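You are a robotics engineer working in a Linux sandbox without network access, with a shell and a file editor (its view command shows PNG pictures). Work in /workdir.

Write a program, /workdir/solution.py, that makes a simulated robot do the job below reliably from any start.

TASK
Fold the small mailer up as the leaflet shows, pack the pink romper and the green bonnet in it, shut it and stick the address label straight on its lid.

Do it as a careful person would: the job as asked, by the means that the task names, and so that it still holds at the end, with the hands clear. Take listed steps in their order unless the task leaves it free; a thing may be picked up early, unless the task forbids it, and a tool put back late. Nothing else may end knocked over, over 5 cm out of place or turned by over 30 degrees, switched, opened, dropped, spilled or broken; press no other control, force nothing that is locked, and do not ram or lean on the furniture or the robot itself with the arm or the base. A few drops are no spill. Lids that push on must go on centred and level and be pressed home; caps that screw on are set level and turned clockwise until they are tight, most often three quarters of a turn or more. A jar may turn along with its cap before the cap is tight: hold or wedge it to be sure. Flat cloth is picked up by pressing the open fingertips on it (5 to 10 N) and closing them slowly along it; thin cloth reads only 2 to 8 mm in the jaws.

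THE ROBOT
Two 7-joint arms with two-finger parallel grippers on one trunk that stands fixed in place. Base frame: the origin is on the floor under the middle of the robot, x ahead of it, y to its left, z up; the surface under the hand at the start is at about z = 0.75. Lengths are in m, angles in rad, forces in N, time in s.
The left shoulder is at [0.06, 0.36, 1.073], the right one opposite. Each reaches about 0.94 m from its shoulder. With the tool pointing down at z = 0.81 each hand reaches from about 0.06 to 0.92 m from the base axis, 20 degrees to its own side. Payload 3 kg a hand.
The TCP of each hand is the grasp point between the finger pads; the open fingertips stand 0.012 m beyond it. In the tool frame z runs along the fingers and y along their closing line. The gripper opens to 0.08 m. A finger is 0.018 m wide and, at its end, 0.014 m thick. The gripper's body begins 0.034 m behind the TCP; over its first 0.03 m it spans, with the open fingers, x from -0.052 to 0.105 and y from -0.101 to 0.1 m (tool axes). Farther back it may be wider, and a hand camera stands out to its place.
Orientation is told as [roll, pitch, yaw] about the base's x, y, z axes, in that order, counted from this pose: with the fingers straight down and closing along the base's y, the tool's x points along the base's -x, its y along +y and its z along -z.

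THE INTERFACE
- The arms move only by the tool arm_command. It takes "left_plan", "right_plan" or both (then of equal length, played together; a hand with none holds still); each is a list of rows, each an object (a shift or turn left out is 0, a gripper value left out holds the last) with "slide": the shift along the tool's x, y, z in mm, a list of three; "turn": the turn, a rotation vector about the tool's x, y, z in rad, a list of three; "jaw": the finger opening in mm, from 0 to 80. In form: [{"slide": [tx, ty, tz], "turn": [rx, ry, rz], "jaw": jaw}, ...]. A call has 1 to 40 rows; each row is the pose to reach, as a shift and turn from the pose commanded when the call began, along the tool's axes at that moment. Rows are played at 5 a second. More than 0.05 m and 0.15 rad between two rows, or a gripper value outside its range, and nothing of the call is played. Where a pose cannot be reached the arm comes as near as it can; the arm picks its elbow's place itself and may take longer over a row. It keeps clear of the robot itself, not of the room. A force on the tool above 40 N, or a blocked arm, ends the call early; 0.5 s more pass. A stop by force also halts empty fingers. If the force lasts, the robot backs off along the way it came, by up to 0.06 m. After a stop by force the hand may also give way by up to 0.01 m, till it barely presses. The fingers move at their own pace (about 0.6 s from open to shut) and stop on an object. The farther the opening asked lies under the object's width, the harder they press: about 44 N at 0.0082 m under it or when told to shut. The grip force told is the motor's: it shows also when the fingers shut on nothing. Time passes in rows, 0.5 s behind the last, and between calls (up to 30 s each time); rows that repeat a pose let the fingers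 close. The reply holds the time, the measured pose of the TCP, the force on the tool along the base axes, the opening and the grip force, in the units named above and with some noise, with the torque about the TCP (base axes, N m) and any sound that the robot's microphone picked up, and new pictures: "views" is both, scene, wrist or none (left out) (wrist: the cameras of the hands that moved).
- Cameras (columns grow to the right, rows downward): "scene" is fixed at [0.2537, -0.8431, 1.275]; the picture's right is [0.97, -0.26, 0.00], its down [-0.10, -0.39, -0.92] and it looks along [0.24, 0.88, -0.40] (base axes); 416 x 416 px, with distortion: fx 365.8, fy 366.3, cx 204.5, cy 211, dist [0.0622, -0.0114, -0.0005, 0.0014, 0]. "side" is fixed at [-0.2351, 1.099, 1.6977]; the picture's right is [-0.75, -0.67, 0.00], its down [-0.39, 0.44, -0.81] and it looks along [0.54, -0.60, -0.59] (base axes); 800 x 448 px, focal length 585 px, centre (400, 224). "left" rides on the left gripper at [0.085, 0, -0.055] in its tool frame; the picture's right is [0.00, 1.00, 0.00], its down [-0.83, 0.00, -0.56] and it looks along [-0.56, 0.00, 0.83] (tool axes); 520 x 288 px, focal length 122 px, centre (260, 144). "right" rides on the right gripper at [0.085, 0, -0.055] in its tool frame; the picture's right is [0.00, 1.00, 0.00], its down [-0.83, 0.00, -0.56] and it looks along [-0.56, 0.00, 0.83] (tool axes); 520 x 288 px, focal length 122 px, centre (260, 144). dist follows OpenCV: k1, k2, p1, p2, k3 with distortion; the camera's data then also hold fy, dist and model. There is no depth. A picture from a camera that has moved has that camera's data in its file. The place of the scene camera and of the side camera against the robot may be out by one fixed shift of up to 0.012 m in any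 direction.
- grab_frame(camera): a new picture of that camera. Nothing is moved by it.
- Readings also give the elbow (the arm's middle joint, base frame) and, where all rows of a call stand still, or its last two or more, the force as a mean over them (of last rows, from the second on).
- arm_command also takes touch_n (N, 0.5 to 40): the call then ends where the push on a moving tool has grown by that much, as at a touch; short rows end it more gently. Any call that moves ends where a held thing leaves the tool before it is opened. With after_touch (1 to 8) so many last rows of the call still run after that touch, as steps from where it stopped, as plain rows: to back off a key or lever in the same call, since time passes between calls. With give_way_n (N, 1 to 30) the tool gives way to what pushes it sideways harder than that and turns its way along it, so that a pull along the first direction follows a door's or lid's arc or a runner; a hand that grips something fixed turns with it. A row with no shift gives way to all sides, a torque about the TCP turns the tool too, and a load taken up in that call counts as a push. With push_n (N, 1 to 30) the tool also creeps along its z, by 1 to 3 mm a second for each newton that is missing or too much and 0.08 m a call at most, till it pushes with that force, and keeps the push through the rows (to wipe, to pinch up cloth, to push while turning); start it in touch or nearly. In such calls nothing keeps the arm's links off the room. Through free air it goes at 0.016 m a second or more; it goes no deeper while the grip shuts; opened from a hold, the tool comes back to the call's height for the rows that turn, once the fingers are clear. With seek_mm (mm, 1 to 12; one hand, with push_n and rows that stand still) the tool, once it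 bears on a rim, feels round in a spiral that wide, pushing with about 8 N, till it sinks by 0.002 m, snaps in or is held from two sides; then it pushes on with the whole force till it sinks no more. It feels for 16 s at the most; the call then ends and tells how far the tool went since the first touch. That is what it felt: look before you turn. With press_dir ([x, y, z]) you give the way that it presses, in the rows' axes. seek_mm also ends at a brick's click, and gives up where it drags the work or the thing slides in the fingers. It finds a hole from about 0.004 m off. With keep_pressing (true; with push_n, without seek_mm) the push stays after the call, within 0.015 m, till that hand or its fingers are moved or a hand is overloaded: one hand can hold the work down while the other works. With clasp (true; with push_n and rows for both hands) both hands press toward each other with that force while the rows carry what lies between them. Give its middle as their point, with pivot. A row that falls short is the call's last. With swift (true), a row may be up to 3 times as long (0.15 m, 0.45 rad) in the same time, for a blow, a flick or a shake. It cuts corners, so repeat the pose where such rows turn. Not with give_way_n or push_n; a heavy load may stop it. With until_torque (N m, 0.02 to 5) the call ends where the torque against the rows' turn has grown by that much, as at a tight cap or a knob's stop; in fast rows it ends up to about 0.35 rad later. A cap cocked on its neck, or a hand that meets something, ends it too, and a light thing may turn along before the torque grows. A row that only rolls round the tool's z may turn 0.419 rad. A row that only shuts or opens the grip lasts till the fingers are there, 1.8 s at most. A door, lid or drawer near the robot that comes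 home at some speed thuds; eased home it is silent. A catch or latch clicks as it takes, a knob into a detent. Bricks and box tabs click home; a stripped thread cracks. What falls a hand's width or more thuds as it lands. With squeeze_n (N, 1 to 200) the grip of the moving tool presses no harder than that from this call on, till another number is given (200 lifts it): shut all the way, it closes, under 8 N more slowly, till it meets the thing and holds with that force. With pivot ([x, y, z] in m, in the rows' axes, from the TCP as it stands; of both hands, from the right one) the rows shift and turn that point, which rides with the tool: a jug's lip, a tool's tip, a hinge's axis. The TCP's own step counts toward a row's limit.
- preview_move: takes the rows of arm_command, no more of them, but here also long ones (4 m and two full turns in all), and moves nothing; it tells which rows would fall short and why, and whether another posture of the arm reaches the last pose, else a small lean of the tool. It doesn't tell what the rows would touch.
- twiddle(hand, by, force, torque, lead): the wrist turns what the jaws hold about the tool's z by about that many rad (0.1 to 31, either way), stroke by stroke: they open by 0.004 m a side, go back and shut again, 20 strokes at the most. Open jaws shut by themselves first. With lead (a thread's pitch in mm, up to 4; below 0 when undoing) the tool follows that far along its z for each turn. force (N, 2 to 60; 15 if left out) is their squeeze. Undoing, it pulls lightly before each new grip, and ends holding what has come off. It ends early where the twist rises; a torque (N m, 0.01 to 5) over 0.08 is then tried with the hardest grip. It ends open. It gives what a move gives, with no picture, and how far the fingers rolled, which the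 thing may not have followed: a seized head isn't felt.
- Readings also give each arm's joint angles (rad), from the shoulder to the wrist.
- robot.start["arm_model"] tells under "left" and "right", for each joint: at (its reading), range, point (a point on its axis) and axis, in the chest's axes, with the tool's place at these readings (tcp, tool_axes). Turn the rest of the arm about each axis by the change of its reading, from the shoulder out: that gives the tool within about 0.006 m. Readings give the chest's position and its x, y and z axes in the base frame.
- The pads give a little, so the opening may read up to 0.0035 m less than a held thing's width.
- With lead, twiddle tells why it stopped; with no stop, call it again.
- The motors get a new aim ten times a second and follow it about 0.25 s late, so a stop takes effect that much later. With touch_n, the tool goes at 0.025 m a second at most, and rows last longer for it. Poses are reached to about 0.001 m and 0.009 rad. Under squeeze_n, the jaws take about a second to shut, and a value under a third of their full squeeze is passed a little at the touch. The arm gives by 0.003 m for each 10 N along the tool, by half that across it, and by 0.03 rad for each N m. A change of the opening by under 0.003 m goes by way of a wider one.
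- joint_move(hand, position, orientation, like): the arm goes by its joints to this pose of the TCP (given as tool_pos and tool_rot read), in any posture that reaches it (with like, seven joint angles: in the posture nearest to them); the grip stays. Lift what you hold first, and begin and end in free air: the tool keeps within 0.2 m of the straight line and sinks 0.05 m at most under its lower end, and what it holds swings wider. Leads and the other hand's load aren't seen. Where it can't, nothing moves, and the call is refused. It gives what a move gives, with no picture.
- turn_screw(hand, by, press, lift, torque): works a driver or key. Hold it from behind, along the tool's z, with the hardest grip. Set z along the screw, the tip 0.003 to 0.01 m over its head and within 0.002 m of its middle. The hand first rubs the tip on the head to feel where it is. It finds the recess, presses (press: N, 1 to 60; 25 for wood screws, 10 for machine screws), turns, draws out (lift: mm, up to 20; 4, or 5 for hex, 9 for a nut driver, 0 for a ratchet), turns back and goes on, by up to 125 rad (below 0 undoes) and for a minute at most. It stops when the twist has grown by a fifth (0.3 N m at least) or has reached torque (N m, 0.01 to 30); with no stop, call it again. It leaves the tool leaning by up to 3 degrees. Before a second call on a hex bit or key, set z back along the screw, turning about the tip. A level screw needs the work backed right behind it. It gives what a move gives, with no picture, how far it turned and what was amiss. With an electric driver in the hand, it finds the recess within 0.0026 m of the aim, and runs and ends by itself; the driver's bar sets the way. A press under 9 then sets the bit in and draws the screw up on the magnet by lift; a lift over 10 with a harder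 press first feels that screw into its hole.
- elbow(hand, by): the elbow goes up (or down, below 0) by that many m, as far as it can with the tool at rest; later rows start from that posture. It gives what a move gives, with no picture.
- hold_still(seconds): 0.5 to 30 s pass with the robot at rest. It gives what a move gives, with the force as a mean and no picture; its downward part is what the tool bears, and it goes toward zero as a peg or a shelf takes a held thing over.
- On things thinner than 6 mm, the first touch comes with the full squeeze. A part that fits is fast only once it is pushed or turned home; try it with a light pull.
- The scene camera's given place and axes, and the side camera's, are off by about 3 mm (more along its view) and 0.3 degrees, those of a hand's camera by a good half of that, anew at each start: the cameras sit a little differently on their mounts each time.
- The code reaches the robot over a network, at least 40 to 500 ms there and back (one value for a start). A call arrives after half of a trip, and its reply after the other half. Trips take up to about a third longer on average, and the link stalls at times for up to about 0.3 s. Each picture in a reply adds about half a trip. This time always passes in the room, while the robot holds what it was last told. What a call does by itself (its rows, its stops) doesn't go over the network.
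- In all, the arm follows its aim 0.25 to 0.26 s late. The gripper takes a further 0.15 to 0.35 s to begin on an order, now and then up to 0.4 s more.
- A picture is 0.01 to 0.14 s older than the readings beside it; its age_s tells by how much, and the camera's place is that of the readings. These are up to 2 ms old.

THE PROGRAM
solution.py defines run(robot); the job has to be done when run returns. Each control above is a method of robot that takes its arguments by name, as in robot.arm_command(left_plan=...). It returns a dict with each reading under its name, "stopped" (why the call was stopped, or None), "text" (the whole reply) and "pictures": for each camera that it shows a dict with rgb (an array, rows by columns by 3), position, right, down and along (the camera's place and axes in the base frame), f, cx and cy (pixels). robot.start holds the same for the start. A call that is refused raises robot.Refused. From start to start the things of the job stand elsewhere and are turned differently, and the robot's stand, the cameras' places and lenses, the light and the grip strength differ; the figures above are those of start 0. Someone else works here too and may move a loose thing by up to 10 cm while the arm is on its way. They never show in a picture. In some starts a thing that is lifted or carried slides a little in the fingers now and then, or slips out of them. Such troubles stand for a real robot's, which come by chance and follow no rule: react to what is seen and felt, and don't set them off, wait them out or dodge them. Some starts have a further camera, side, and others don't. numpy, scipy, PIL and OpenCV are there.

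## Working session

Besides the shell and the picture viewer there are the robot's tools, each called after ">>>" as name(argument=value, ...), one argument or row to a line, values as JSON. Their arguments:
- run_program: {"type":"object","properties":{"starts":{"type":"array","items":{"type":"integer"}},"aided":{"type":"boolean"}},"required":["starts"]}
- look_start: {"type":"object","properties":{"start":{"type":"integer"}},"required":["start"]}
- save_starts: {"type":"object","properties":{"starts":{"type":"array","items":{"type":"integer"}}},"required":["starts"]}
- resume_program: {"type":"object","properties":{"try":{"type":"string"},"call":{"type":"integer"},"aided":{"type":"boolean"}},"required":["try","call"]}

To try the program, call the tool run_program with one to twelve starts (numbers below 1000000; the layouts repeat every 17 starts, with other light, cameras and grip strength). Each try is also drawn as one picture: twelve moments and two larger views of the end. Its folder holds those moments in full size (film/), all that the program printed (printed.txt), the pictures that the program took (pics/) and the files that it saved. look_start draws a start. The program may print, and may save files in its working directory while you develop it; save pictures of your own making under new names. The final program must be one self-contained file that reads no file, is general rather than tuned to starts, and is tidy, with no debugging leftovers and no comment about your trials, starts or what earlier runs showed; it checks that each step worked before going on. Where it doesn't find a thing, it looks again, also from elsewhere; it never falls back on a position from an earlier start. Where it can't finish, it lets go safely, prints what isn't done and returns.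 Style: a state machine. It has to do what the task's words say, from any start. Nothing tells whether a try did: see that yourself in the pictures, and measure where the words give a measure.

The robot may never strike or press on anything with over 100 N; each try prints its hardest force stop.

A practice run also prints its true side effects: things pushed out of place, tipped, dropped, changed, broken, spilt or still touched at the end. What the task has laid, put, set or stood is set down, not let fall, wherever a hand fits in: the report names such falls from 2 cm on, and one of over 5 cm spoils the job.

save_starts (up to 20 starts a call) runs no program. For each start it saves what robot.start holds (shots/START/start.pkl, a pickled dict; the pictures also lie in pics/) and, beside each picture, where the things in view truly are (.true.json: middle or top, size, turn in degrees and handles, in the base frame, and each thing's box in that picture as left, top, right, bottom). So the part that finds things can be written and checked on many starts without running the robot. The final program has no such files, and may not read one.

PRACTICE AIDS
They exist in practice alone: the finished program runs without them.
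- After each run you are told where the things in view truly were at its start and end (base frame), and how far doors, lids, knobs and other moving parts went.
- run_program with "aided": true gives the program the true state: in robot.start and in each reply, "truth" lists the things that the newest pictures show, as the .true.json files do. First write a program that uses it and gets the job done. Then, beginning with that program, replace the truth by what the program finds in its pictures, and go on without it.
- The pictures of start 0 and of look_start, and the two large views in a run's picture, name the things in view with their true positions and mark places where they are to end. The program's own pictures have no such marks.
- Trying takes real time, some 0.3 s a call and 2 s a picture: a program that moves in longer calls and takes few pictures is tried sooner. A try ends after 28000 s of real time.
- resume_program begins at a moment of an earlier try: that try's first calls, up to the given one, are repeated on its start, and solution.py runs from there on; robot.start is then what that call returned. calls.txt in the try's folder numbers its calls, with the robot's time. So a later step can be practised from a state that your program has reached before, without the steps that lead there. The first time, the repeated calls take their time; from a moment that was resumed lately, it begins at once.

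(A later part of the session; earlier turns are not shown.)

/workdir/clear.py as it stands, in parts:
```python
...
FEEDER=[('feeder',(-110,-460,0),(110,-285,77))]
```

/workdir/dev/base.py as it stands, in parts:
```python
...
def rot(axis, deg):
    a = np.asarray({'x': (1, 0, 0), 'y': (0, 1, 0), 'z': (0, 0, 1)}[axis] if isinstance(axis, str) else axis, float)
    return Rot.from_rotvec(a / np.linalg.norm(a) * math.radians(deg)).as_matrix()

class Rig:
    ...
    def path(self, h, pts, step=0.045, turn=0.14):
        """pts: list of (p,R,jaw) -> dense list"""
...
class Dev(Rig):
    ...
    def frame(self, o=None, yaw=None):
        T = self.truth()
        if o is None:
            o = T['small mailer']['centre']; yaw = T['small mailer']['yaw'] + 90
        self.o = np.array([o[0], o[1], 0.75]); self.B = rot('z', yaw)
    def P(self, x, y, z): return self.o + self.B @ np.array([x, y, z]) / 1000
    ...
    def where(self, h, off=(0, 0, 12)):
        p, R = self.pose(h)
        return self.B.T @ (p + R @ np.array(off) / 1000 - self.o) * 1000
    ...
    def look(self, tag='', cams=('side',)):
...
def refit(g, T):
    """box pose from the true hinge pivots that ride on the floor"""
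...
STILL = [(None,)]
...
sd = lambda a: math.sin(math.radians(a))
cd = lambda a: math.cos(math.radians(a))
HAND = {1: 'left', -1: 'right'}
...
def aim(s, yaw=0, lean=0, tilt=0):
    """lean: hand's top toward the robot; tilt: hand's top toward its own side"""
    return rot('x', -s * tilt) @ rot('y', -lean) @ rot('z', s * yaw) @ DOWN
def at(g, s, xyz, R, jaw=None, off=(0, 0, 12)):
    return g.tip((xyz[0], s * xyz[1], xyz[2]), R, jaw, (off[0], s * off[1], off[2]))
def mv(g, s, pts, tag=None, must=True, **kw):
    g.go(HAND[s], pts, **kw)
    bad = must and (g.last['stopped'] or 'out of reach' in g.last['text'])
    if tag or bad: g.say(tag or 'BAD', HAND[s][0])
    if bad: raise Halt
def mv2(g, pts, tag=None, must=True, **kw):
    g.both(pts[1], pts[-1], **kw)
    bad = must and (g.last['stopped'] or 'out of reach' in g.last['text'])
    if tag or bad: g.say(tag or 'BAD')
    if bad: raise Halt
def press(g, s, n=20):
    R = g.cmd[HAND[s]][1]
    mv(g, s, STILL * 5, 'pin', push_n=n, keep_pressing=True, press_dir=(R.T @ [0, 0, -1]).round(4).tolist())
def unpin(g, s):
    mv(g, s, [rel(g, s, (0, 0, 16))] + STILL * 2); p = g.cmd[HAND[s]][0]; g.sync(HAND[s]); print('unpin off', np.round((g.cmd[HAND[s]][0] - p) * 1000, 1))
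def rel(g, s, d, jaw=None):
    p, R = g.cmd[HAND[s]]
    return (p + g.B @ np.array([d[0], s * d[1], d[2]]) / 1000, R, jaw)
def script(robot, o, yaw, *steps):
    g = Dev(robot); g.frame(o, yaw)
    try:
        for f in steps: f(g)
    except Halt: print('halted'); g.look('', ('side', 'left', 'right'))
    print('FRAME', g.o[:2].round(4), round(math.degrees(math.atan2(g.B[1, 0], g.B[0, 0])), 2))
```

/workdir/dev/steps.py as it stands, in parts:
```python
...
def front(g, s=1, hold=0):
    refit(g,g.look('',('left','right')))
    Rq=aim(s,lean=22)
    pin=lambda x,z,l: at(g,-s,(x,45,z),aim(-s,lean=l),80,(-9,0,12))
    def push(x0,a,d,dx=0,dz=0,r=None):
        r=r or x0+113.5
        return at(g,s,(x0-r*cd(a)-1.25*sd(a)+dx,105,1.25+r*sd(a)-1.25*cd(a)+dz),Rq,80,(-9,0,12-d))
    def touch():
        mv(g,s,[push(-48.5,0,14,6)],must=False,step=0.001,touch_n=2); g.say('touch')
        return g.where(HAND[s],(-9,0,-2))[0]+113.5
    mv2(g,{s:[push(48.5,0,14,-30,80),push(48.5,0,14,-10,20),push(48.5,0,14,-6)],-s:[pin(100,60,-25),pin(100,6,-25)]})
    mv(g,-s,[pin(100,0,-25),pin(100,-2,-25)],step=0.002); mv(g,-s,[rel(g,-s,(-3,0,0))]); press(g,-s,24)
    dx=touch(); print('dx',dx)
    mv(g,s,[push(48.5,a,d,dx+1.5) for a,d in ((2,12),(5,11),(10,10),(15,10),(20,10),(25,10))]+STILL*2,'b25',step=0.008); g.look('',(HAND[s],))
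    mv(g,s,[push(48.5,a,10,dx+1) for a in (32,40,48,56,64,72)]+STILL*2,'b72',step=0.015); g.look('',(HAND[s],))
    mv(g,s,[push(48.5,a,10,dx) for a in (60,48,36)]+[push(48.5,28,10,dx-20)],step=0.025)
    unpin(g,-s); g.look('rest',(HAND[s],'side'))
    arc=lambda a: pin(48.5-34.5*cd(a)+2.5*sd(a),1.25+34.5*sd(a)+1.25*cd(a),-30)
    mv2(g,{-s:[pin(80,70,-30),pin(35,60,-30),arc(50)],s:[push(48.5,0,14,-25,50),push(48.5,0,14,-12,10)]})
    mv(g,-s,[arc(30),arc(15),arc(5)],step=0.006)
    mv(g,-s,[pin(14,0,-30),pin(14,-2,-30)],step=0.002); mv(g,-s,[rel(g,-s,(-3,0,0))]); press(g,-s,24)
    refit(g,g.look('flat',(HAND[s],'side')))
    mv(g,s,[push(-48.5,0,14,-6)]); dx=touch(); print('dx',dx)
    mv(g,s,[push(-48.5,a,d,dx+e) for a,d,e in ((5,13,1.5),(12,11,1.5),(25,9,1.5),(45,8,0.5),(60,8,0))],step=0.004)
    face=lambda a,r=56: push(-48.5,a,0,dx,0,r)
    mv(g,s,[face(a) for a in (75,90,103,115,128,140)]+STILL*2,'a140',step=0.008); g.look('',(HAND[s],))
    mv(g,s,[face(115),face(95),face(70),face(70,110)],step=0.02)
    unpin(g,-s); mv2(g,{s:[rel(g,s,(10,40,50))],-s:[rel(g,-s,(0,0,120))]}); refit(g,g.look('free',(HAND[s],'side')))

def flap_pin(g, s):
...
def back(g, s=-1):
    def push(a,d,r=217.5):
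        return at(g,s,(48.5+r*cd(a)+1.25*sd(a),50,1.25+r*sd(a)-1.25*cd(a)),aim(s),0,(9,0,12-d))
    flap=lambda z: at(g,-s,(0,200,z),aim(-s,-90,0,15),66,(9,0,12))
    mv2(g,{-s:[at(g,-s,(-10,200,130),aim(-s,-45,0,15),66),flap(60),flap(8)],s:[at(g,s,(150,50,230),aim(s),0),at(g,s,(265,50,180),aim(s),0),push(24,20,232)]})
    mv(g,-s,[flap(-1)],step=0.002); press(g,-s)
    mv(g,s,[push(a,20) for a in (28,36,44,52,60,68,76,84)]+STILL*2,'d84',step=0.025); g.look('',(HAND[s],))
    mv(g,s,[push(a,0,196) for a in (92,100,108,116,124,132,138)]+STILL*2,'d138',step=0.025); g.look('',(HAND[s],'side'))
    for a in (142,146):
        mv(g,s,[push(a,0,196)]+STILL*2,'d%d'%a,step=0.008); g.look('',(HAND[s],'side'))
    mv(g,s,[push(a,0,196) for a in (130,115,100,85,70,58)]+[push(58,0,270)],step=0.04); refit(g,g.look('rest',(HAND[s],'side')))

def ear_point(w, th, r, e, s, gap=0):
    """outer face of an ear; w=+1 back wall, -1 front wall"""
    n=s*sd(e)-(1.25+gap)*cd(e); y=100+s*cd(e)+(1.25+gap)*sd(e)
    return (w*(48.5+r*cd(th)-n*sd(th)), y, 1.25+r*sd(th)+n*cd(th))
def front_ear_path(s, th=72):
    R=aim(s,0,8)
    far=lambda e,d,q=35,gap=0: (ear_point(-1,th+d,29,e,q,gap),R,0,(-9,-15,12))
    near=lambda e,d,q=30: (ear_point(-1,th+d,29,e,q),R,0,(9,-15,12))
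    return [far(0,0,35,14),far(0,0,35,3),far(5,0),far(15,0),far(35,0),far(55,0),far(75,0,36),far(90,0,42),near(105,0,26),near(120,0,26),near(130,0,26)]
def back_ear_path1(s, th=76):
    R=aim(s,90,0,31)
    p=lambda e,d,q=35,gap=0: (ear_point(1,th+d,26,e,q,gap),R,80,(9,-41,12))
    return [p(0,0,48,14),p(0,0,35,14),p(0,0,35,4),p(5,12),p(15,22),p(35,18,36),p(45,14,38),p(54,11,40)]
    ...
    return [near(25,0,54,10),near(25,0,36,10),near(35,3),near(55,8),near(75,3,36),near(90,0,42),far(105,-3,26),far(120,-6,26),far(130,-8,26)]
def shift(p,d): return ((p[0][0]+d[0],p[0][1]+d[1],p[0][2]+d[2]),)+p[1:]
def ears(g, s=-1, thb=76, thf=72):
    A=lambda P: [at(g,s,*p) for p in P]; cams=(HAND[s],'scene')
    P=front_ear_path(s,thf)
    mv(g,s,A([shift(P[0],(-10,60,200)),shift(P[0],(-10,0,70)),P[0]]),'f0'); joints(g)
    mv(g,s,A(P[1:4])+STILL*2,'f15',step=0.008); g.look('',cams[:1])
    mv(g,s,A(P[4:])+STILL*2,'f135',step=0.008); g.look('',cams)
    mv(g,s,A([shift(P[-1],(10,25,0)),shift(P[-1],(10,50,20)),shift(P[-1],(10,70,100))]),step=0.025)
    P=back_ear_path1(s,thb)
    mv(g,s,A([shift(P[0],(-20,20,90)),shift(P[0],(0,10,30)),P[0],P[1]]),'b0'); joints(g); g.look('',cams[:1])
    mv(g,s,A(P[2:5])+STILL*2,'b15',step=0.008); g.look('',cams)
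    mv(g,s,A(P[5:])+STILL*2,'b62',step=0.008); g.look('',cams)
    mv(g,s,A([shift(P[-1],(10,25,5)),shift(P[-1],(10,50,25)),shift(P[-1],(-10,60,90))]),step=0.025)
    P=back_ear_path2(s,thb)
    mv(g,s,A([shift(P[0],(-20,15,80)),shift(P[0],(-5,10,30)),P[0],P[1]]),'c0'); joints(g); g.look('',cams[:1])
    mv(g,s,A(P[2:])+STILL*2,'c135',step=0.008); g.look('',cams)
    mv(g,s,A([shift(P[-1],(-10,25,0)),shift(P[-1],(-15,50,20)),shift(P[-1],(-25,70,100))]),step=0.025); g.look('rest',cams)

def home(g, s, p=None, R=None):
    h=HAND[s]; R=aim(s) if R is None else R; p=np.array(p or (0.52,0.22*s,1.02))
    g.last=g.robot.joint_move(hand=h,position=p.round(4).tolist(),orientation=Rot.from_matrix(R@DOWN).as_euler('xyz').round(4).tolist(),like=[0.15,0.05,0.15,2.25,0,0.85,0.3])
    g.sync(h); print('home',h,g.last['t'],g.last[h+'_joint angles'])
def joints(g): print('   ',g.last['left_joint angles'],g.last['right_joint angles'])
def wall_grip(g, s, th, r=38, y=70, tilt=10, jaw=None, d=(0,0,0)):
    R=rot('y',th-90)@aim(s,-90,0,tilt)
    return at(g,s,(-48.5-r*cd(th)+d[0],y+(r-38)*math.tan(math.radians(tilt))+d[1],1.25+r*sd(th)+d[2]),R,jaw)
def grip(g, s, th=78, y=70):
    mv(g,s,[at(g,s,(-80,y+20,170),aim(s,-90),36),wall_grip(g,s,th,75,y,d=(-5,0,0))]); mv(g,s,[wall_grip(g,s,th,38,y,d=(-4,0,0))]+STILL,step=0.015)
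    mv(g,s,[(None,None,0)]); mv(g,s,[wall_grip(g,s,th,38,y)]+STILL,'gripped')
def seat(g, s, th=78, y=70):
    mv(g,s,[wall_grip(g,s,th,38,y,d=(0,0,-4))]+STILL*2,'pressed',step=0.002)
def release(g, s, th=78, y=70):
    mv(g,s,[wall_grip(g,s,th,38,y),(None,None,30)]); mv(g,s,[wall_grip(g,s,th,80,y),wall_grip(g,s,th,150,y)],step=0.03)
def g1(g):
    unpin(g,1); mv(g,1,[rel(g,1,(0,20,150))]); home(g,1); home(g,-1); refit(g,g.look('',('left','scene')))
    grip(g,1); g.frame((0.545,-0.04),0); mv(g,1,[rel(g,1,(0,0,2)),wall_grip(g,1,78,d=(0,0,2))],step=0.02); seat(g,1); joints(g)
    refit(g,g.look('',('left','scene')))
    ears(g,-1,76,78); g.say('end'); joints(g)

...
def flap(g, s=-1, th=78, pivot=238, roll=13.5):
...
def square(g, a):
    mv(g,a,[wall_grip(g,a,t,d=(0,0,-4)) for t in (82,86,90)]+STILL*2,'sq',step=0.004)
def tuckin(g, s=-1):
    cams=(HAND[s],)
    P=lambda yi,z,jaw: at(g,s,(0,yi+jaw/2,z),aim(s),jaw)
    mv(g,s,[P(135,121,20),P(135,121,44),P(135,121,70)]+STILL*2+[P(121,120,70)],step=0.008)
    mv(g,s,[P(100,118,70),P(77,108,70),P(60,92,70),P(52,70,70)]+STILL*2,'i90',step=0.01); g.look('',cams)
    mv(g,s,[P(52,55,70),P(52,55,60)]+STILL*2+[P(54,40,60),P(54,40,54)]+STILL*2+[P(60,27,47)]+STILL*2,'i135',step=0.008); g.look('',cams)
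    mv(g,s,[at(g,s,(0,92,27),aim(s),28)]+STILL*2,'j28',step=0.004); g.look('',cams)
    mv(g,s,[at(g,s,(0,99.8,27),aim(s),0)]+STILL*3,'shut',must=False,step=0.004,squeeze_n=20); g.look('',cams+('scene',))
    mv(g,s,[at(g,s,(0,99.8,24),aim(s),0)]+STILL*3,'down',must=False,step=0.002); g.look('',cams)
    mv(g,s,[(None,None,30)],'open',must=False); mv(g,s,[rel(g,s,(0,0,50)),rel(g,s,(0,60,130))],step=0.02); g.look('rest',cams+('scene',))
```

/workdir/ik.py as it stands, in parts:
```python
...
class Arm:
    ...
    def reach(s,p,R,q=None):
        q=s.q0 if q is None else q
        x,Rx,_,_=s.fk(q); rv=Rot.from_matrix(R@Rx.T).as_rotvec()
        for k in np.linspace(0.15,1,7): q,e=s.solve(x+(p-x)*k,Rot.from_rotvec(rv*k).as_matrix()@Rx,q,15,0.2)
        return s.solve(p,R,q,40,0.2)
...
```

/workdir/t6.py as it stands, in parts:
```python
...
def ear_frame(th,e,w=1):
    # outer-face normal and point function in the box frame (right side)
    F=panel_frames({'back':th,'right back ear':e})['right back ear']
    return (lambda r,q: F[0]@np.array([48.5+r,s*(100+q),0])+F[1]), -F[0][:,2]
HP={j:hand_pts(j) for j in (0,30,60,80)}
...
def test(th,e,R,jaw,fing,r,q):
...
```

```bash
cd /workdir && cat > t7.py <<'EOF'
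src=open('/workdir/t6.py').read().split("stage=sys.argv")[0]; exec(src)
FEEDER[:]=[('feeder',(-110,-460,0),(110,-320,77))]
jaw,fing=int(sys.argv[1]),int(sys.argv[2])
E=(0,12,30,50,70,90,112,136); TH=((80,88),(88,98),(88,96),(86,94),(80,92),(78,90),(74,88),(70,86))
G=list(itertools.product(range(-30,31,15),(20,27,34,40,46),(0,10,20,30)))
C=np.zeros((len(E),len(G))); W={}
for i,e in enumerate(E):
    for k,o in enumerate(G):
        R=aim(s,*o); best=(-1,None)
        for r,q in ((30,36),(38,35)):
            t=test(TH[i][1],e,R,jaw,fing,r,q)
            if t[0]>2: t=min(t,test(TH[i][0],e,R,jaw,fing,r,q),key=lambda t:t[0])
            if t[0]>best[0]: best=t+(r,q)
            if best[0]>11: break
        C[i,k]=best[0]; W[i,k]=best
Ga=np.array(G); D=np.abs(Ga[:,None]-Ga[None]); ok=(D[...,0]<=15)&(D[...,1]<=10)&(D[...,2]<=15)
cost=np.maximum(0,12-C)**2; acc=cost[0]; bp=[]
for i in range(1,len(E)):
    M=acc[:,None]+np.where(ok,D.sum(-1)*0.15,1e9); bp.append(M.argmin(0)); acc=M.min(0)+cost[i]
k=acc.argmin(); path=[k]
for b in bp[::-1]: k=b[k]; path.append(k)
print('jaw',jaw,fing,acc.min())
for i,k in enumerate(path[::-1]): print(E[i],G[k],round(W[i,k][0]),W[i,k][1:])
EOF
python3 t7.py 80 1 > v/o2.txt & python3 t7.py 60 1 > v/o1.txt; wait;  cat v/o[1-2].txt; python3 - <<'EOF'
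exec(open('/workdir/ik.py').read())
print(ARM[-1].rng.round(2).tolist())
for s,y in ((-1,-0.04),(1,-0.04)):
  q=np.array([0.15,0.05,0.15,2.25,0,0.85,0.3])
  for x in (0.44,0.545,0.6):
    for o,t in (((0,40,0),(56,136,30)),((15,20,0),(25,76,32))):
        R=aim(s,*o); p=np.array([x,y,0.75])+np.array([t[0],s*t[1],t[2]])/1000-R@np.array([9,-s*48,12])/1000
        r,e=ARM[s].reach(p,R,q); print(s,x,o,round(e,1),r.round(2))
EOF
```

```text
jaw 60 1 13.96958640617531
0 (-15, 40, 10) 12 (('cam', 'right inner'), 30, 36)
12 (0, 46, 0) 12 (('fin+', 'right wing'), 38, 35)
30 (0, 40, 0) 10 (('blk', 'right wing'), 38, 35)
50 (15, 40, 0) 14 (None, 38, 35)
70 (15, 34, 0) 14 (None, 38, 35)
90 (15, 27, 0) 12 (('blk', 'right wing'), 38, 35)
112 (15, 20, 0) 11 (('fin+', 'right front ear'), 38, 35)
136 (15, 20, 0) 13 (('palm', 'right front ear'), 38, 35)
jaw 80 1 11.523087699853443
0 (-15, 40, 10) 12 (('cam', 'right inner'), 30, 36)
12 (0, 46, 0) 12 (('fin+', 'right wing'), 38, 35)
30 (0, 40, 0) 14 (None, 38, 35)
50 (0, 34, 0) 13 (('blk', 'right wing'), 38, 35)
70 (15, 27, 0) 13 (('palm', 'right front ear'), 30, 36)
90 (15, 20, 0) 12 (('blk', 'right wing'), 30, 36)
112 (15, 20, 0) 11 (('fin+', 'right front ear'), 38, 35)
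136 (15, 20, 0) 14 (('palm', 'right front ear'), 38, 35)
[[-2.86, 2.86], [-1.73, 1.73], [-2.86, 2.86], [0.1, 3.04], [-2.86, 2.86], [-0.58, 3.12], [-3.65, 2.08]]
-1 0.44 (0, 40, 0) 32.8 [ 1.17  0.58 -0.66  2.74  0.19 -0.56  0.52]
-1 0.44 (15, 20, 0) 0.1 [ 1.18  0.48 -0.78  2.66 -0.72 -0.24  1.51]
-1 0.545 (0, 40, 0) 4.7 [ 0.83  0.71 -0.52  2.44 -0.   -0.56  0.52]
-1 0.545 (15, 20, 0) 0.0 [ 0.68  0.51 -0.34  2.4  -0.43 -0.07  1.1 ]
-1 0.6 (0, 40, 0) 0.1 [ 0.87  0.84 -0.7   2.26 -0.36 -0.51  0.9 ]
-1 0.6 (15, 20, 0) 0.0 [ 0.53  0.57 -0.22  2.24 -0.33  0.02  0.95]
1 0.44 (0, 40, 0) 0.1 [-0.96  1.23  1.23  2.56 -2.42  1.21  1.89]
1 0.44 (15, 20, 0) 0.1 [ 1.17  0.47 -0.61  2.53 -0.72 -0.08  1.64]
1 0.545 (0, 40, 0) 0.1 [ 1.22  0.87 -0.83  2.35 -0.29 -0.47  1.08]
1 0.545 (15, 20, 0) 0.0 [ 0.79  0.55 -0.31  2.28 -0.44  0.04  1.25]
1 0.6 (0, 40, 0) 0.1 [ 1.07  0.9  -0.79  2.17 -0.44 -0.39  1.16]
1 0.6 (15, 20, 0) 0.0 [ 0.66  0.62 -0.22  2.11 -0.35  0.11  1.1 ]
```

```bash
cd /workdir && cat > t7.py <<'EOF'
src=open('/workdir/t6.py').read().split("stage=sys.argv")[0]; exec(src)
HP[40]=dict(HP[60]); 
for k in HP[40]:
    if k[:3] in('tip','fin'): HP[40][k]=HP[60][k]-np.array([0,10 if k[3]=='+' else -10,0])
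FEEDER[:]=[('feeder',(-110,-460,0),(110,-320,77))]
jaw,fing=int(sys.argv[1]),int(sys.argv[2])
E=(0,12,30,50,70,90,112,136); TH=((80,88),(88,98),(88,96),(86,94),(80,92),(78,90),(74,88),(70,86))
G=list(itertools.product(range(-60,16,15),(10,18,26,33,40),(25,35,45)))
C=np.zeros((len(E),len(G))); W={}
for i,e in enumerate(E):
    for k,o in enumerate(G):
        R=aim(s,*o); best=(-1,None)
        for r,q in ((32,36),(40,35)):
            t=test(TH[i][1],e,R,jaw,fing,r,q)
            if t[0]>2: t=min(t,test(TH[i][0],e,R,jaw,fing,r,q),key=lambda t:t[0])
            if t[0]>best[0]: best=t+(r,q)
            if best[0]>11: break
        C[i,k]=best[0]; W[i,k]=best
Ga=np.array(G); D=np.abs(Ga[:,None]-Ga[None]); ok=(D[...,0]<=15)&(D[...,1]<=10)&(D[...,2]<=15)
cost=np.maximum(0,12-C)**2; acc=cost[0]; bp=[]
for i in range(1,len(E)):
    M=acc[:,None]+np.where(ok,D.sum(-1)*0.15,1e9); bp.append(M.argmin(0)); acc=M.min(0)+cost[i]
k=acc.argmin(); path=[k]
for b in bp[::-1]: k=b[k]; path.append(k)
print('jaw',jaw,fing,acc.min())
q=np.array([0.15,0.05,0.15,2.25,0,0.85,0.3]); q,_=ARM[s].reach(np.array([0.55,-0.25,0.9]),aim(s,0,0,30),q)
for i,k in enumerate(path[::-1]):
    R=aim(s,*G[k]); P,n=ear_frame(85,E[i]); p=np.array([0.56,-0.04,0.75])+P(35,35)/1000-R@np.array([0,fing*(jaw/2+7),12])/1000
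    q,er=ARM[s].reach(p,R,q)
    print(E[i],G[k],round(W[i,k][0]),W[i,k][1:],round(er),q.round(1))
EOF
python3 t7.py 80 -1 > v/o2.txt & python3 t7.py 0 1 > v/o1.txt; wait; python3 t7.py 40 1 > v/o3.txt & python3 t7.py 40 -1 > v/o4.txt; wait;  cat v/o[1-4].txt
```

```text
jaw 0 1 93.02442061785496
0 (-15, 33, 35) 10 (('palm', 'right wing'), 40, 35) 0 [ 0.1  0.5  0.2  2.1  2.4  0.4 -2.1]
12 (-15, 33, 35) 7 (('palm', 'right wing'), 32, 36) 0 [ 0.3  0.5 -0.   2.2  2.4  0.5 -2.1]
30 (0, 40, 25) 13 (('blk', 'right wing'), 40, 35) 0 [ 0.8  0.6 -0.5  2.2  2.7  0.5 -2. ]
50 (0, 40, 25) 11 (('blk', 'right wing'), 40, 35) 0 [ 1.3  0.7 -0.8  2.3  2.6  0.6 -1.6]
70 (0, 40, 25) 14 (None, 40, 35) 0 [ 1.4  0.8 -0.9  2.3  2.6  0.6 -1.5]
90 (0, 33, 25) 12 (('blk', 'right wing'), 40, 35) 0 [ 1.4  0.8 -0.9  2.3  2.4  0.6 -1.3]
112 (15, 33, 25) 9 (('cam', 'front'), 40, 35) 0 [ 1.4  0.8 -0.9  2.2  2.4  0.5 -1.1]
136 (0, 26, 25) 6 (('palm', 'right front ear'), 40, 35) 0 [ 1.3  0.7 -0.8  2.2  2.1  0.5 -1.1]
jaw 80 -1 126.61258085313247
0 (-60, 18, 45) 7 (('blk', 'right wing'), 40, 35) 0 [-0.1  0.5  0.4  2.2  1.8  0.5 -2.4]
12 (-60, 26, 45) 3 (('fin+', 'right front ear'), 40, 35) 0 [ 0.1  0.5  0.3  2.3  2.2  0.5 -2.7]
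30 (-45, 33, 45) 10 (('cam', 'table'), 40, 35) 0 [ 0.3  0.5  0.1  2.3  2.5  0.6 -2.6]
50 (-45, 26, 45) 14 (None, 40, 35) 0 [ 0.3  0.4  0.   2.3  2.2  0.6 -2.4]
70 (-30, 26, 35) 12 (('palm', 'right front ear'), 32, 36) 0 [ 0.5  0.4 -0.   2.2  2.3  0.4 -2.1]
90 (-15, 26, 35) 11 (('blk', 'right wing'), 32, 36) 0 [ 0.6  0.4 -0.1  2.2  2.3  0.4 -1.8]
112 (-30, 18, 25) 11 (('fin-', 'right front ear'), 40, 35) 0 [ 0.7  0.5 -0.1  2.2  1.8  0.2 -1.6]
136 (-30, 18, 25) 11 (('palm', 'right front ear'), 32, 36) 0 [ 0.8  0.5 -0.2  2.2  1.8  0.2 -1.5]
jaw 40 1 175.31785159870788
0 (-30, 33, 25) 10 (('blk', 'right wing'), 32, 36) 0 [ 0.4  0.6 -0.   2.1  2.4  0.3 -2.4]
12 (-15, 40, 25) 8 (('cam', 'table'), 40, 35) 0 [ 0.8  0.6 -0.5  2.2  2.6  0.5 -2.2]
30 (-15, 33, 25) 21 (('palm', 'feeder'), 40, 35) 0 [ 1.   0.6 -0.6  2.2  2.4  0.5 -1.8]
50 (-15, 33, 25) 10 (('blk', 'right wing'), 40, 35) 0 [ 1.1  0.7 -0.7  2.3  2.4  0.5 -1.8]
70 (0, 33, 25) 8 (('tip-', 'right inner'), 40, 35) 0 [ 1.1  0.7 -0.7  2.3  2.4  0.5 -1.5]
90 (0, 33, 25) 9 (('tip-', 'right outer'), 40, 35) 0 [ 1.2  0.7 -0.8  2.3  2.4  0.6 -1.5]
112 (-15, 26, 25) 4 (('fin+', 'right front ear'), 40, 35) 0 [ 1.2  0.7 -0.8  2.2  2.1  0.6 -1.5]
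136 (-15, 26, 25) 4 (('blk', 'right wing'), 40, 35) 0 [ 1.2  0.7 -0.7  2.2  2.1  0.5 -1.5]
jaw 40 -1 276.05138181628485
0 (-45, 40, 35) 4 (('blk', 'right wing'), 40, 35) 0 [ 0.6  0.5 -0.2  2.2  2.7  0.5 -2.8]
12 (-45, 40, 35) 1 (('blk', 'right wing'), 40, 35) 0 [ 1.   0.6 -0.6  2.3  2.7  0.6 -2.5]
30 (-30, 40, 45) 6 (('cam', 'table'), 40, 35) 0 [ 0.9  0.5 -0.6  2.3  2.6  0.8 -2.2]
50 (-15, 40, 35) 12 (('cam', 'table'), 32, 36) 0 [ 1.1  0.6 -0.6  2.3  2.7  0.6 -2. ]
70 (-15, 40, 35) 14 (None, 40, 35) 0 [ 1.3  0.6 -0.8  2.3  2.7  0.7 -1.9]
90 (-15, 33, 35) 14 (None, 40, 35) 0 [ 1.3  0.6 -0.8  2.3  2.5  0.6 -1.7]
112 (-30, 26, 25) 7 (('palm', 'right front ear'), 40, 35) 0 [ 1.3  0.7 -0.8  2.2  2.2  0.5 -1.7]
136 (-30, 18, 25) 12 (('blk', 'lid'), 40, 35) 0 [ 1.2  0.6 -0.7  2.2  1.8  0.5 -1.5]
```

```bash
cd /workdir && sed -i 's/^G=list.*/G=list(itertools.product(range(60,136,15),(0,10,20,30),(30,40,50,60)))/; s/(110,-320,77)/(110,-330,77)/' t7.py && (python3 t7.py 0 1 > v/o2.txt & python3 t7.py 40 1 > v/o1.txt; wait; python3 t7.py 60 1 > v/o3.txt & python3 t7.py 60 -1 > v/o4.txt; wait;  cat v/o[1-4].txt)
```

```text
jaw 40 1 278.73060437520076
0 (135, 10, 60) 14 (None, 40, 35) 0 [-0.   0.6  0.2  2.2  1.6  0.9  1.2]
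12 (135, 10, 60) 13 (('palm', 'right wing'), 40, 35) 0 [-0.1  0.6  0.2  2.2  1.6  0.9  1.1]
30 (135, 10, 60) 14 (('tip-', 'right front ear'), 40, 35) 0 [-0.1  0.6  0.3  2.2  1.6  0.9  1.1]
50 (135, 10, 60) 10 (('tip-', 'right front ear'), 40, 35) 0 [-0.2  0.5  0.3  2.2  1.6  0.8  1.1]
70 (135, 20, 60) 10 (('fin-', 'right front ear'), 40, 35) 0 [-0.2  0.5  0.5  2.3  1.9  0.7  0.9]
90 (135, 20, 50) 1 (('cam', 'right wing'), 40, 35) 0 [-0.2  0.5  0.6  2.3  2.   0.5  0.8]
112 (120, 10, 40) 3 (('cam', 'tuck'), 40, 35) 0 [-0.1  0.5  0.5  2.2  1.5  0.3  1. ]
136 (120, 10, 50) 4 (('palm', 'right front ear'), 40, 35) 0 [-0.2  0.6  0.6  2.2  1.6  0.5  0.9]
jaw 0 1 284.21282254718847
0 (75, 30, 40) 13 (('palm', 'right inner'), 40, 35) 0 [ 0.   0.6  0.3  2.2  2.2  0.4 -0.5]
12 (75, 30, 40) 12 (('palm', 'right wing'), 40, 35) 0 [ 0.1  0.5  0.2  2.2  2.3  0.5 -0.5]
30 (75, 20, 50) 14 (None, 40, 35) 0 [-0.1  0.5  0.3  2.2  1.9  0.6 -0.1]
50 (75, 20, 50) 12 (('palm', 'right wing'), 40, 35) 0 [-0.1  0.5  0.3  2.2  1.9  0.6 -0.2]
70 (90, 20, 50) 14 (None, 32, 36) 0 [-0.2  0.5  0.4  2.3  1.9  0.6  0.1]
90 (90, 20, 60) 11 (('blk', 'right top'), 40, 35) 0 [-0.3  0.6  0.5  2.3  1.9  0.7  0. ]
112 (105, 20, 50) 0 (('palm', 'front'), 32, 36) 0 [-0.2  0.6  0.6  2.2  2.   0.5  0.3]
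136 (120, 20, 40) 1 (('palm', 'right front ear'), 40, 35) 0 [-0.1  0.6  0.6  2.1  2.   0.2  0.5]
jaw 60 1 256.64865652534513
0 (135, 20, 60) 14 (None, 32, 36) 0 [-0.1  0.5  0.3  2.2  1.9  0.8  0.9]
12 (135, 20, 60) 14 (None, 32, 36) 0 [-0.2  0.5  0.4  2.3  1.9  0.8  0.9]
30 (135, 20, 60) 14 (None, 40, 35) 0 [-0.3  0.5  0.5  2.3  1.9  0.7  0.9]
50 (135, 20, 60) 14 (None, 40, 35) 0 [-0.4  0.6  0.6  2.3  1.9  0.7  0.8]
70 (135, 20, 60) 14 (('cam', 'right wing'), 40, 35) 0 [-0.4  0.6  0.7  2.3  1.9  0.6  0.8]
90 (135, 20, 60) 7 (('cam', 'right wing'), 40, 35) 0 [-0.5  0.6  0.8  2.3  1.9  0.6  0.8]
112 (120, 10, 60) 0 (('tip-', 'front'), 32, 36) 0 [-0.5  0.7  0.8  2.3  1.6  0.6  0.8]
136 (120, 0, 60) 3 (('tip-', 'front'), 40, 35) 0 [-0.4  0.7  0.7  2.2  1.3  0.7  1.1]
jaw 60 -1 255.63965779200203
0 (75, 20, 60) 14 (('l6', 'feeder'), 40, 35) 0 [-0.1  0.6  0.3  2.1  1.7  0.8  0. ]
12 (75, 20, 60) 14 (('l6', 'feeder'), 40, 35) 0 [-0.2  0.6  0.3  2.1  1.7  0.8 -0. ]
30 (75, 20, 60) 15 (('l6', 'feeder'), 40, 35) 0 [-0.3  0.6  0.4  2.1  1.7  0.7 -0. ]
50 (75, 20, 60) 19 (('l6', 'feeder'), 40, 35) 0 [-0.3  0.6  0.5  2.2  1.7  0.7 -0.1]
70 (75, 20, 60) 13 (('palm', 'right wing'), 40, 35) 0 [-0.4  0.6  0.5  2.2  1.7  0.6 -0.1]
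90 (90, 20, 60) 10 (('cam', 'right wing'), 40, 35) 0 [-0.4  0.7  0.6  2.1  1.7  0.6  0.1]
112 (90, 10, 60) 2 (('cam', 'right wing'), 40, 35) 0 [-0.4  0.7  0.6  2.1  1.4  0.6  0.4]
136 (105, 0, 60) 0 (('cam', 'right wing'), 40, 35) 0 [-0.3  0.8  0.5  2.   1.2  0.8  0.9]
```

```bash
cd /workdir && cat > t8.py <<'EOF'
src=open('/workdir/t6.py').read().split("stage=sys.argv")[0]; exec(src)
FEEDER[:]=[('feeder',(-110,-460,0),(110,-330,77))]
E=(38,50,70,90,112,136); TH=((78,82),(80,92),(80,92),(78,90),(74,88),(70,86))
for o in ((15,20,0),(25,20,0),(35,20,0),(25,15,0),(35,15,0),(45,15,0),(25,20,10),(35,15,10),(45,10,10),(20,25,0)):
    R=aim(s,*o); out=[]
    for e,th in zip(E,TH):
        b=max(((min((test(t,e,R,80,1,r,q) for t in th),key=lambda t:t[0]),r,q) for r,q in ((30,36),(40,36))),key=lambda t:t[0][0])
        out.append('%d:%.0f%s r%d'%(e,b[0][0],'/'.join(x[:3]+x[-3:] for x in b[0][1]) if b[0][1] and b[0][0]<10 else '',b[1]))
    print(o,' | '.join(out))
E=(0,12,30,50,70,90,100); TH=((80,88),(88,98),(88,96),(86,94),(80,92),(78,90),(76,90))
for o in ((82,20,50),(82,22,52),(85,20,55),(80,20,55)):
    R=aim(s,*o); out=[]
    for e,th in zip(E,TH):
        b=max(((min((test(t,e,R,0,1,r,q) for t in th),key=lambda t:t[0]),r,q) for r,q in ((32,36),(40,36))),key=lambda t:t[0][0])
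        out.append('%d:%.0f%s r%d'%(e,b[0][0],'/'.join(x[:3]+x[-3:] for x in b[0][1]) if b[0][1] and b[0][0]<10 else '',b[1]))
    print(o,' | '.join(out))
EOF
python3 t8.py
```

```text
(15, 20, 0) 38:10palalm/riging r30 | 50:4palalm/lidlid r30 | 70:11 r40 | 90:12 r30 | 112:11 r40 | 136:14 r40
(25, 20, 0) 38:5palalm/riging r30 | 50:0palalm/riging r30 | 70:5palalm/lidlid r40 | 90:10 r40 | 112:10 r40 | 136:10palalm/rigear r40
(35, 20, 0) 38:1palalm/riging r30 | 50:0palalm/riging r30 | 70:1palalm/riging r40 | 90:6palalm/lidlid r40 | 112:6palalm/lidlid r40 | 136:4palalm/rigear r40
(25, 15, 0) 38:0palalm/riging r30 | 50:0palalm/lidlid r30 | 70:0palalm/lidlid r30 | 90:4palalm/lidlid r40 | 112:4palalm/lidlid r40 | 136:14 r40
(35, 15, 0) 38:0palalm/riging r30 | 50:0palalm/riging r30 | 70:0palalm/lidlid r30 | 90:0palalm/lidlid r40 | 112:0palalm/lidlid r40 | 136:9palalm/lidlid r40
(45, 15, 0) 38:0palalm/riging r30 | 50:0palalm/riging r30 | 70:0palalm/riging r30 | 90:0palalm/lidlid r30 | 112:0palalm/lidlid r30 | 136:0palalm/lidlid r30
(25, 20, 10) 38:5palalm/riging r40 | 50:0tipip-/rigner r30 | 70:5tipip-/rigner r40 | 90:6tipip-/rigner r40 | 112:7tipip-/rigner r40 | 136:3tipip-/rigter r40
(35, 15, 10) 38:0palalm/riging r30 | 50:0palalm/riging r30 | 70:0palalm/riging r30 | 90:0palalm/riging r40 | 112:0palalm/lidlid r40 | 136:7tipip-/rigter r40
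(45, 10, 10) 38:0palalm/riging r30 | 50:0palalm/riging r30 | 70:0palalm/riging r30 | 90:0palalm/riging r30 | 112:0palalm/lidlid r30 | 136:0palalm/lidlid r30
(20, 25, 0) 38:13 r30 | 50:7palalm/lidlid r30 | 70:14 r40 | 90:14 r40 | 112:14 r40 | 136:7palalm/rigear r40
(82, 20, 50) 0:11 r40 | 12:7camcam/riging r40 | 30:11 r40 | 50:14 r32 | 70:10 r32 | 90:0palalm/riging r32 | 100:0palalm/riging r32
(82, 22, 52) 0:13 r40 | 12:9camcam/riging r40 | 30:14 r40 | 50:14 r40 | 70:12 r32 | 90:2palalm/riging r32 | 100:0palalm/riging r32
(85, 20, 55) 0:13 r40 | 12:10camcam/riging r40 | 30:12 r40 | 50:14 r40 | 70:14 r40 | 90:9palalm/riging r32 | 100:3palalm/riging r32
(80, 20, 55) 0:20 r40 | 12:11 r40 | 30:14 r40 | 50:14 r40 | 70:12 r40 | 90:3palalm/riging r32 | 100:0palalm/riging r32
```

```bash
cd /workdir
python3 - <<'EOF'
s=open('/workdir/dev/steps.py').read()
a=s.index('def back_ear_path1'); b=s.index('def home(')
new='''def shift(p,d): return ((p[0][0]+d[0],p[0][1]+d[1],p[0][2]+d[2]),)+p[1:]
def hold(g,t): g.last=g.robot.hold_still(seconds=t)
def touching(s, point, normal, R, jaw=0, finger=0):
    """fingertip corner that leads against a face (mirrored frame)"""
    ys=(-15,15) if finger==0 else (finger*(jaw/2+1.3),finger*(jaw/2+15))
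    C=np.array([(x,y,12.) for x in (-9,9) for y in ys]); M=np.array([1,s,1.]); n=np.array(normal,float)
    d=((C*M)@R.T*M)@n; w=np.exp(-(d-d.min())/2.5); w/=w.sum()
    return (np.array(point)+n*(w@d-d.min()),R,jaw,tuple(w@C))
def ear_touch(s,w,th,r,e,q,R,jaw=0,finger=0,gap=0):
    p=np.array(ear_point(w,th,r,e,q,gap)); n=np.array(ear_point(w,th,r,e,q,gap+1))-p
    return touching(s,p,n,R,jaw,finger)
def ears(g, s=-1, thb=80, thf=78, give=1.0, t=18):
    A=lambda P: [at(g,s,*p) for p in P]; cams=(HAND[s],'scene')
    P=front_ear_path(s,thf)
    mv(g,s,A([shift(P[0],(-10,60,200)),shift(P[0],(-10,0,70)),P[0]]))
    mv(g,s,A(P[1:])+STILL*2,'f135',step=0.008); g.look('',cams[:1]); hold(g,t)
    mv(g,s,A([shift(P[-1],(10,25,0)),shift(P[-1],(10,50,20)),shift(P[-1],(10,70,100))]),step=0.025)
    R=aim(s,83,21,55); p=lambda e,d,q=36,gap=0: ear_touch(s,1,thb+d*give,36,e,q,R,gap=gap)
    P=[p(0,0,58,14),p(0,0,36,14),p(0,0,36,4),p(4,10),p(12,17),p(30,15),p(50,12),p(70,6),p(88,0)]
    mv(g,s,A([shift(P[0],(-30,20,110)),shift(P[0],(0,10,30)),P[0],P[1]]),'b0'); joints(g); g.look('',cams[:1])
    mv(g,s,A(P[2:5])+STILL*2,'b12',step=0.008); g.look('',cams)
    mv(g,s,A(P[5:])+STILL*2,'b88',step=0.008); g.look('',cams); hold(g,6)
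    mv(g,s,A([shift(P[-1],(5,25,8)),shift(P[-1],(5,55,30)),shift(P[-1],(-20,80,100))]),step=0.025); g.look('rest',cams[:1])
    R=aim(s,10,22,0); p=lambda e,d,q=36,gap=0: ear_touch(s,1,thb+d*give,33,e,q,R,80,-1,gap)
    P=[p(45,0,56,10),p(45,0,38,8),p(55,2),p(70,4),p(90,0),p(105,-3),p(120,-5,34),p(130,-7,32),p(138,-8,32)]
    mv(g,s,A([shift(P[0],(-30,15,90)),shift(P[0],(-8,8,25)),P[0],P[1]]),'c0'); joints(g); g.look('',cams[:1])
    mv(g,s,A(P[2:])+STILL*2,'c135',step=0.008); g.look('',cams); hold(g,t)
    mv(g,s,A([shift(P[-1],(-3,22,0)),shift(P[-1],(-8,45,12)),shift(P[-1],(-35,70,100))]),step=0.025); g.look('rest',cams)

'''
s=s[:a]+new+s[b:]
# front: hold + hand over to the flap pin
s=s.replace("""'a140',step=0.008); g.look('',(HAND[s],))
""","""'a140',step=0.008); g.look('',(HAND[s],)); hold(g,22)
""")
s=s.replace("""    unpin(g,-s); mv2(g,{s:[rel(g,s,(10,40,50))],-s:[rel(g,-s,(0,0,120))]}); refit(g,g.look('free',(HAND[s],'side')))
""","""    flap=lambda z: at(g,s,(0,200,z),aim(s,-90,0,15),66,(9,0,12))
    mv(g,s,[rel(g,s,(10,40,40)),at(g,s,(-10,200,130),aim(s,-45,0,15),66),flap(60),flap(8)]); mv(g,s,[flap(-1)],step=0.002); press(g,s)
    unpin(g,-s); mv(g,-s,[rel(g,-s,(-10,0,50)),rel(g,-s,(-10,0,150))]); refit(g,g.look('free',(HAND[-s],'side')))
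""")
a=s.index("    flap=lambda z: at(g,-s,(0,200,z)"); b=s.index("def ear_point")
s=s[:a]+'''    mv(g,s,[at(g,s,(150,50,230),aim(s),0),at(g,s,(265,50,180),aim(s),0),push(24,20,232)])
    mv(g,s,[push(a,20) for a in (28,36,44,52,60,68,76,84)]+[push(a,0,196) for a in (92,100,108,116,124,132,138)],step=0.025)
    mv(g,s,[push(144,0,196)]+STILL*2,'d144',step=0.008); g.look('',(HAND[s],'side')); hold(g,25)
    mv(g,s,[push(a,0,196) for a in (130,115,100,85,70,62)]+[push(62,0,270)],step=0.04); refit(g,g.look('rest',(HAND[s],'side')))

'''+s[b:]
s=s.replace("g.frame((0.545,-0.04),0)","g.frame((0.555,-0.04),0)").replace("ears(g,-1,76,78)","ears(g,-1,80,78)")
a=s.index('def tuckin')
s=s[:a]+'''def tuck_grip(g, a, th, r=197, y=60, jaw=None, dz=0):
    R=rot('y',90-th)@aim(a,-90,0,10)
    return at(g,a,(48.5+r*cd(th),y,1.25+r*sd(th)+dz),R,jaw)
def roller(g,s): return lambda yi,z,jaw: at(g,s,(-12,yi+jaw/2,z),aim(s),jaw)
def roll1(g, s=-1):
    P=roller(g,s)
    mv(g,s,[P(135,121,20),P(135,121,44),P(135,121,70)]+STILL*2+[P(121,120,70)],step=0.008)
    mv(g,s,[P(100,118,70),P(77,107,70)]+STILL*2,'i45',step=0.01); g.look('',(HAND[s],'scene'))
def detour(g, a=1):
    cams=(HAND[a],HAND[-a],'scene')
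    release(g,a,90); g.look('released',cams)
    mv(g,a,[at(g,a,(-30,90,250),aim(a,-90,0,10),80),tuck_grip(g,a,76,250),tuck_grip(g,a,76)]+STILL)
    mv(g,a,[(None,None,0)],'tuck'); g.look('',cams)
    mv(g,a,[tuck_grip(g,a,t,dz=-1) for t in (80,84,88,92)]+STILL*2,'t92',step=0.01); g.look('',cams)
def roll2(g, s=-1):
    cams=(HAND[s],); P=roller(g,s)
    mv(g,s,[P(60,92,70),P(52,70,70)]+STILL*2,'i90',step=0.01); g.look('',cams)
    mv(g,s,[P(52,55,70),P(52,55,60)]+STILL*2+[P(54,40,60),P(54,40,54)]+STILL*2+[P(60,27,47)]+STILL*2,'i135',step=0.008); g.look('',cams)
    mv(g,s,[P(78,27,28)]+STILL*2,'j28',step=0.004)
    mv(g,s,[P(100,27,0)]+STILL*5,'shut',step=0.004); g.look('',cams)
    mv(g,s,STILL*3,squeeze_n=8)
    mv(g,s,[P(100,23,0)]+STILL*2,'z23',step=0.002); g.look('',cams)
    mv(g,s,[P(100,21,0),P(85,21,30)],'open',must=False); mv(g,s,[P(85,18.5,30)]+STILL*2,'palm',step=0.002); g.look('',cams)
    mv(g,s,[rel(g,s,(0,0,60)),rel(g,s,(-20,60,130))],step=0.02,squeeze_n=200); g.look('rest',cams+('scene',))
'''
open('/workdir/dev/steps.py','w').write(s)
EOF
cat > dev/e13.py <<'EOF'
def run(robot):
    script(robot,None,None,pull,front,back,g1,flap,lambda g: square(g,1),roll1,detour,roll2)
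EOF
cat dev/base.py dev/steps.py dev/e13.py > solution.py; python3 -c "exec(open('solution.py').read())"; grep -n "def g1" -A7 dev/steps.py
```

```text
104:def g1(g):
105-    unpin(g,1); mv(g,1,[rel(g,1,(0,20,150))]); home(g,1); home(g,-1); refit(g,g.look('',('left','scene')))
106-    grip(g,1); g.frame((0.555,-0.04),0); mv(g,1,[rel(g,1,(0,0,2)),wall_grip(g,1,78,d=(0,0,2))],step=0.02); seat(g,1); joints(g)
107-    refit(g,g.look('',('left','scene')))
108-    ears(g,-1,80,78); g.say('end'); joints(g)
109-
110-def rolled(g, a, pose, deg, y):
111-    """pose turned about the line Y=y on the table, so that the side away from hand a rises"""
```

>>> run_program(
  starts=[9],
  aided=true,
)

```text
start 9: the program crashed; ended at 56 s after 34 calls; force stops 0; side effects: order box is still touched; order box front is still touched; order box left front ear is still touched; picture: runs/036_start9/film.png
truly, at the start (base frame, m): small mailer middle [0.488, -0.049, 0.751], turned -91.0 degrees; pink romper middle [0.526, 0.274, 0.758], turned 7.0 degrees; small mailer inside top [0.492, -0.049, 0.753], turned -91.0 degrees; green bonnet middle [0.495, 0.393, 0.759], turned 9.0 degrees; address label middle [0.458, -0.452, 0.825], turned -81.0 degrees; small mailer left inner wall middle [0.492, 0.158, 0.751], turned to -0.0 degrees (shut 90.0, open 0.0); small mailer left wall top middle [0.491, 0.123, 0.751], turned to -0.0 degrees (shut 90.0, open 0.0); small mailer left outer wall middle [0.49, 0.087, 0.751], turned to -0.0 degrees (shut 90.0, open 0.0); small mailer left back ear middle [0.57, 0.071, 0.751], turned to 0.0 degrees (shut 90.0, open 0.0); small mailer right back ear middle [0.565, -0.171, 0.751], turned to 0.0 degrees (shut 90.0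, open 0.0); small mailer right lid wing middle [0.646, -0.167, 0.751], turned to 0.0 degrees (shut 90.0, open 0.0); small mailer left front ear middle [0.411, 0.074, 0.751], turned to -0.0 degrees (shut 90.0, open 0.0); small mailer right wall top middle [0.485, -0.221, 0.751], turned to -0.0 degrees (shut 90.0, open 0.0); small mailer right inner wall middle [0.484, -0.256, 0.751], turned to -0.0 degrees (shut 90.0, open 0.0); small mailer right outer wall middle [0.485, -0.185, 0.751], turned to -0.0 degrees (shut 90.0, open 0.0); small mailer left lid wing middle [0.65, 0.064, 0.751], turned to 0.0 degrees (shut 90.0, open 0.0)
truly, at the end (base frame, m): small mailer middle [0.433, -0.047, 0.751], turned -92.0 degrees; pink romper middle [0.526, 0.274, 0.758], turned 7.0 degrees; small mailer inside top [0.437, -0.047, 0.753], turned -92.0 degrees; green bonnet middle [0.495, 0.393, 0.759], turned 9.0 degrees; address label middle [0.458, -0.452, 0.825], turned -81.0 degrees; small mailer left front ear middle [0.41, 0.075, 0.773], turned to -3.1 degrees (shut 90.0, open 0.0); small mailer front wall middle [0.409, -0.046, 0.773], turned to 137.3 degrees (shut 90.0, open 0.0); small mailer left outer wall middle [0.437, 0.089, 0.751], turned to 0.0 degrees (shut 90.0, open 0.0); small mailer back wall middle [0.51, -0.049, 0.767], turned to 29.1 degrees (shut 90.0, open 0.0); small mailer left wall top middle [0.438, 0.125, 0.752], turned to -0.0 degrees (shut 90.0, open 0.0); small mailer right front ear middle [0.403, -0.167, 0.774], turned to -5.1 degrees (shut 90.0, open 0.0); small mailer right outer wall middle [0.43, -0.183, 0.752], turned to 0.1 degrees (shut 90.0, open 0.0); small mailer right back ear middle [0.505, -0.17, 0.767], turned to 0.3 degrees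 (shut 90.0, open 0.0); small mailer left back ear middle [0.512, 0.072, 0.767], turned to 0.1 degrees (shut 90.0, open 0.0); small mailer left inner wall middle [0.439, 0.16, 0.752], turned to 0.0 degrees (shut 90.0, open 0.0); small mailer right wall top middle [0.429, -0.219, 0.752], turned to -0.1 degrees (shut 90.0, open 0.0)
truly, parts that move: small mailer left inner wall turns from 90 (shut) to 0 (open) degrees: -0 at the start, -0 to -0 on the way, 0 at the end; small mailer left wall top turns from 90 (shut) to 0 (open) degrees: -0 at the start, -0 to -0 on the way, -0 at the end; small mailer left outer wall turns from 90 (shut) to 0 (open) degrees: -0 at the start, -0 to 0.1 on the way, 0 at the end; small mailer left back ear turns from 90 (shut) to 0 (open) degrees: 0 at the start, 0 to 0.1 on the way, 0.1 at the end; small mailer right back ear turns from 90 (shut) to 0 (open) degrees: 0 at the start, 0 to 0.3 on the way, 0.3 at the end; small mailer right lid wing turns from 90 (shut) to 0 (open) degrees: 0 at the start, 0 to 0.3 on the way, 0.3 at the end; small mailer left front ear turns from 90 (shut) to 0 (open) degrees: -0 at the start, -3.1 to -0 on the way, -3.1 at the end; small mailer right wall top turns from 90 (shut) to 0 (open) degrees: -0 at the start, -0.1 to -0 on the way, -0.1 at the end
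low t=3 l(60.7 205.1 7.0) F(-0.1 -0.2 1.1) w0.4 g30 r(60.6 -205.3 5.3) F(0.1 0.6 0.0) w0.0 g27
pulled t=8 l(-1.5 205.4 0.6) F(-0.8 -0.1 -0.2) w0.4 g30 r(-1.6 -204.7 0.2) F(2.3 0.3 1.4) w0.0 g27
  LOOK   box[-55.0, 0.0, 1.0] yaw-1 tilt0
  frame 0.4330 -0.0477 -1.0 n=7
  LOOK   box[0.0, -0.0, 1.0] yaw-1 tilt0
  frame 0.4330 -0.0477 -1.0 n=7
pin t=20 r(92.2 -44.3 6.6) F(-4.3 -3.1 24.1) w80.2 g0
touch t=23 l(-115.7 105.3 -16.7) F(-0.3 -0.2 -0.5) w79.9 g0 r(92.2 -44.3 6.6) F(-3.1 -3.1 24.1) w80.2 g0 STOP row 9 (left hand): the force on the tool changed by as much as was asked; the commanded pose now lies on the row's line
dx 0.9184593869493938
b25 t=26 l(-102.0 105.5 55.6) F(-1.4 0.6 -1.2) w79.6 g0
  LOOK  bw=21 fw=6 l=2 box[4.0, 1.0, 21.0] yaw-1 tilt22
b72 t=30 l(-5.5 104.9 144.1) F(-1.5 -0.3 0.2) w79.9 g0
  LOOK  bw=70 fw=6 l=1 box[33.0, 0.0, 48.0] yaw-1 tilt71
unpin off [ -3.6  -0.3 -10.3]
  LOOK rest bw=31 fw=1 l=1 box[7.0, -0.0, 27.0] yaw-1 tilt31
pin t=43 r(7.0 -45.6 7.2) F(-1.3 -3.3 24.3) w80.2 g0
  LOOK flat bw=29 fw=1 box[-1.0, 1.0, 1.0] yaw-1 tilt0
  frame 0.4323 -0.0473 -1.2 n=7
touch t=47 l(-116.3 105.1 -15.1) F(0.6 -0.2 -0.1) w79.9 g0 r(8.0 -45.9 7.2) F(-0.2 -2.9 24.3) w80.2 g0 STOP row 9 (left hand): the force on the tool changed by as much as was asked; the commanded pose now lies on the row's line
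dx 0.22541845241995873
a140 t=55 l(-15.3 104.1 36.5) F(-5.1 0.3 6.7) w79.7 g0
  LOOK  bw=29 fw=137 lfe=-3 rfe=-5 box[1.0, 0.0, 1.0] yaw-2 tilt0
Traceback (most recent call last):
  File "solution.py", line 319, in run
    script(robot,None,None,pull,front,back,g1,flap,lambda g: square(g,1),roll1,detour,roll2)
    ~~~~~~^^^^^^^^^^^^^^^^^^^^^^^^^^^^^^^^^^^^^^^^^^^^^^^^^^^^^^^^^^^^^^^^^^^^^^^^^^^^^^^^^^
  File "solution.py", line 161, in script
    for f in steps: f(g)
                    ~^^^
  File "solution.py", line 196, in front
    mv(g,s,[face(a) for a in (75,90,103,115,128,140)]+STILL*2,'a140',step=0.008); g.look('',(HAND[s],)); hold(g,22)
                                                                                                         ~~~~^^^^^^
TypeError: 'int' object is not callable
```

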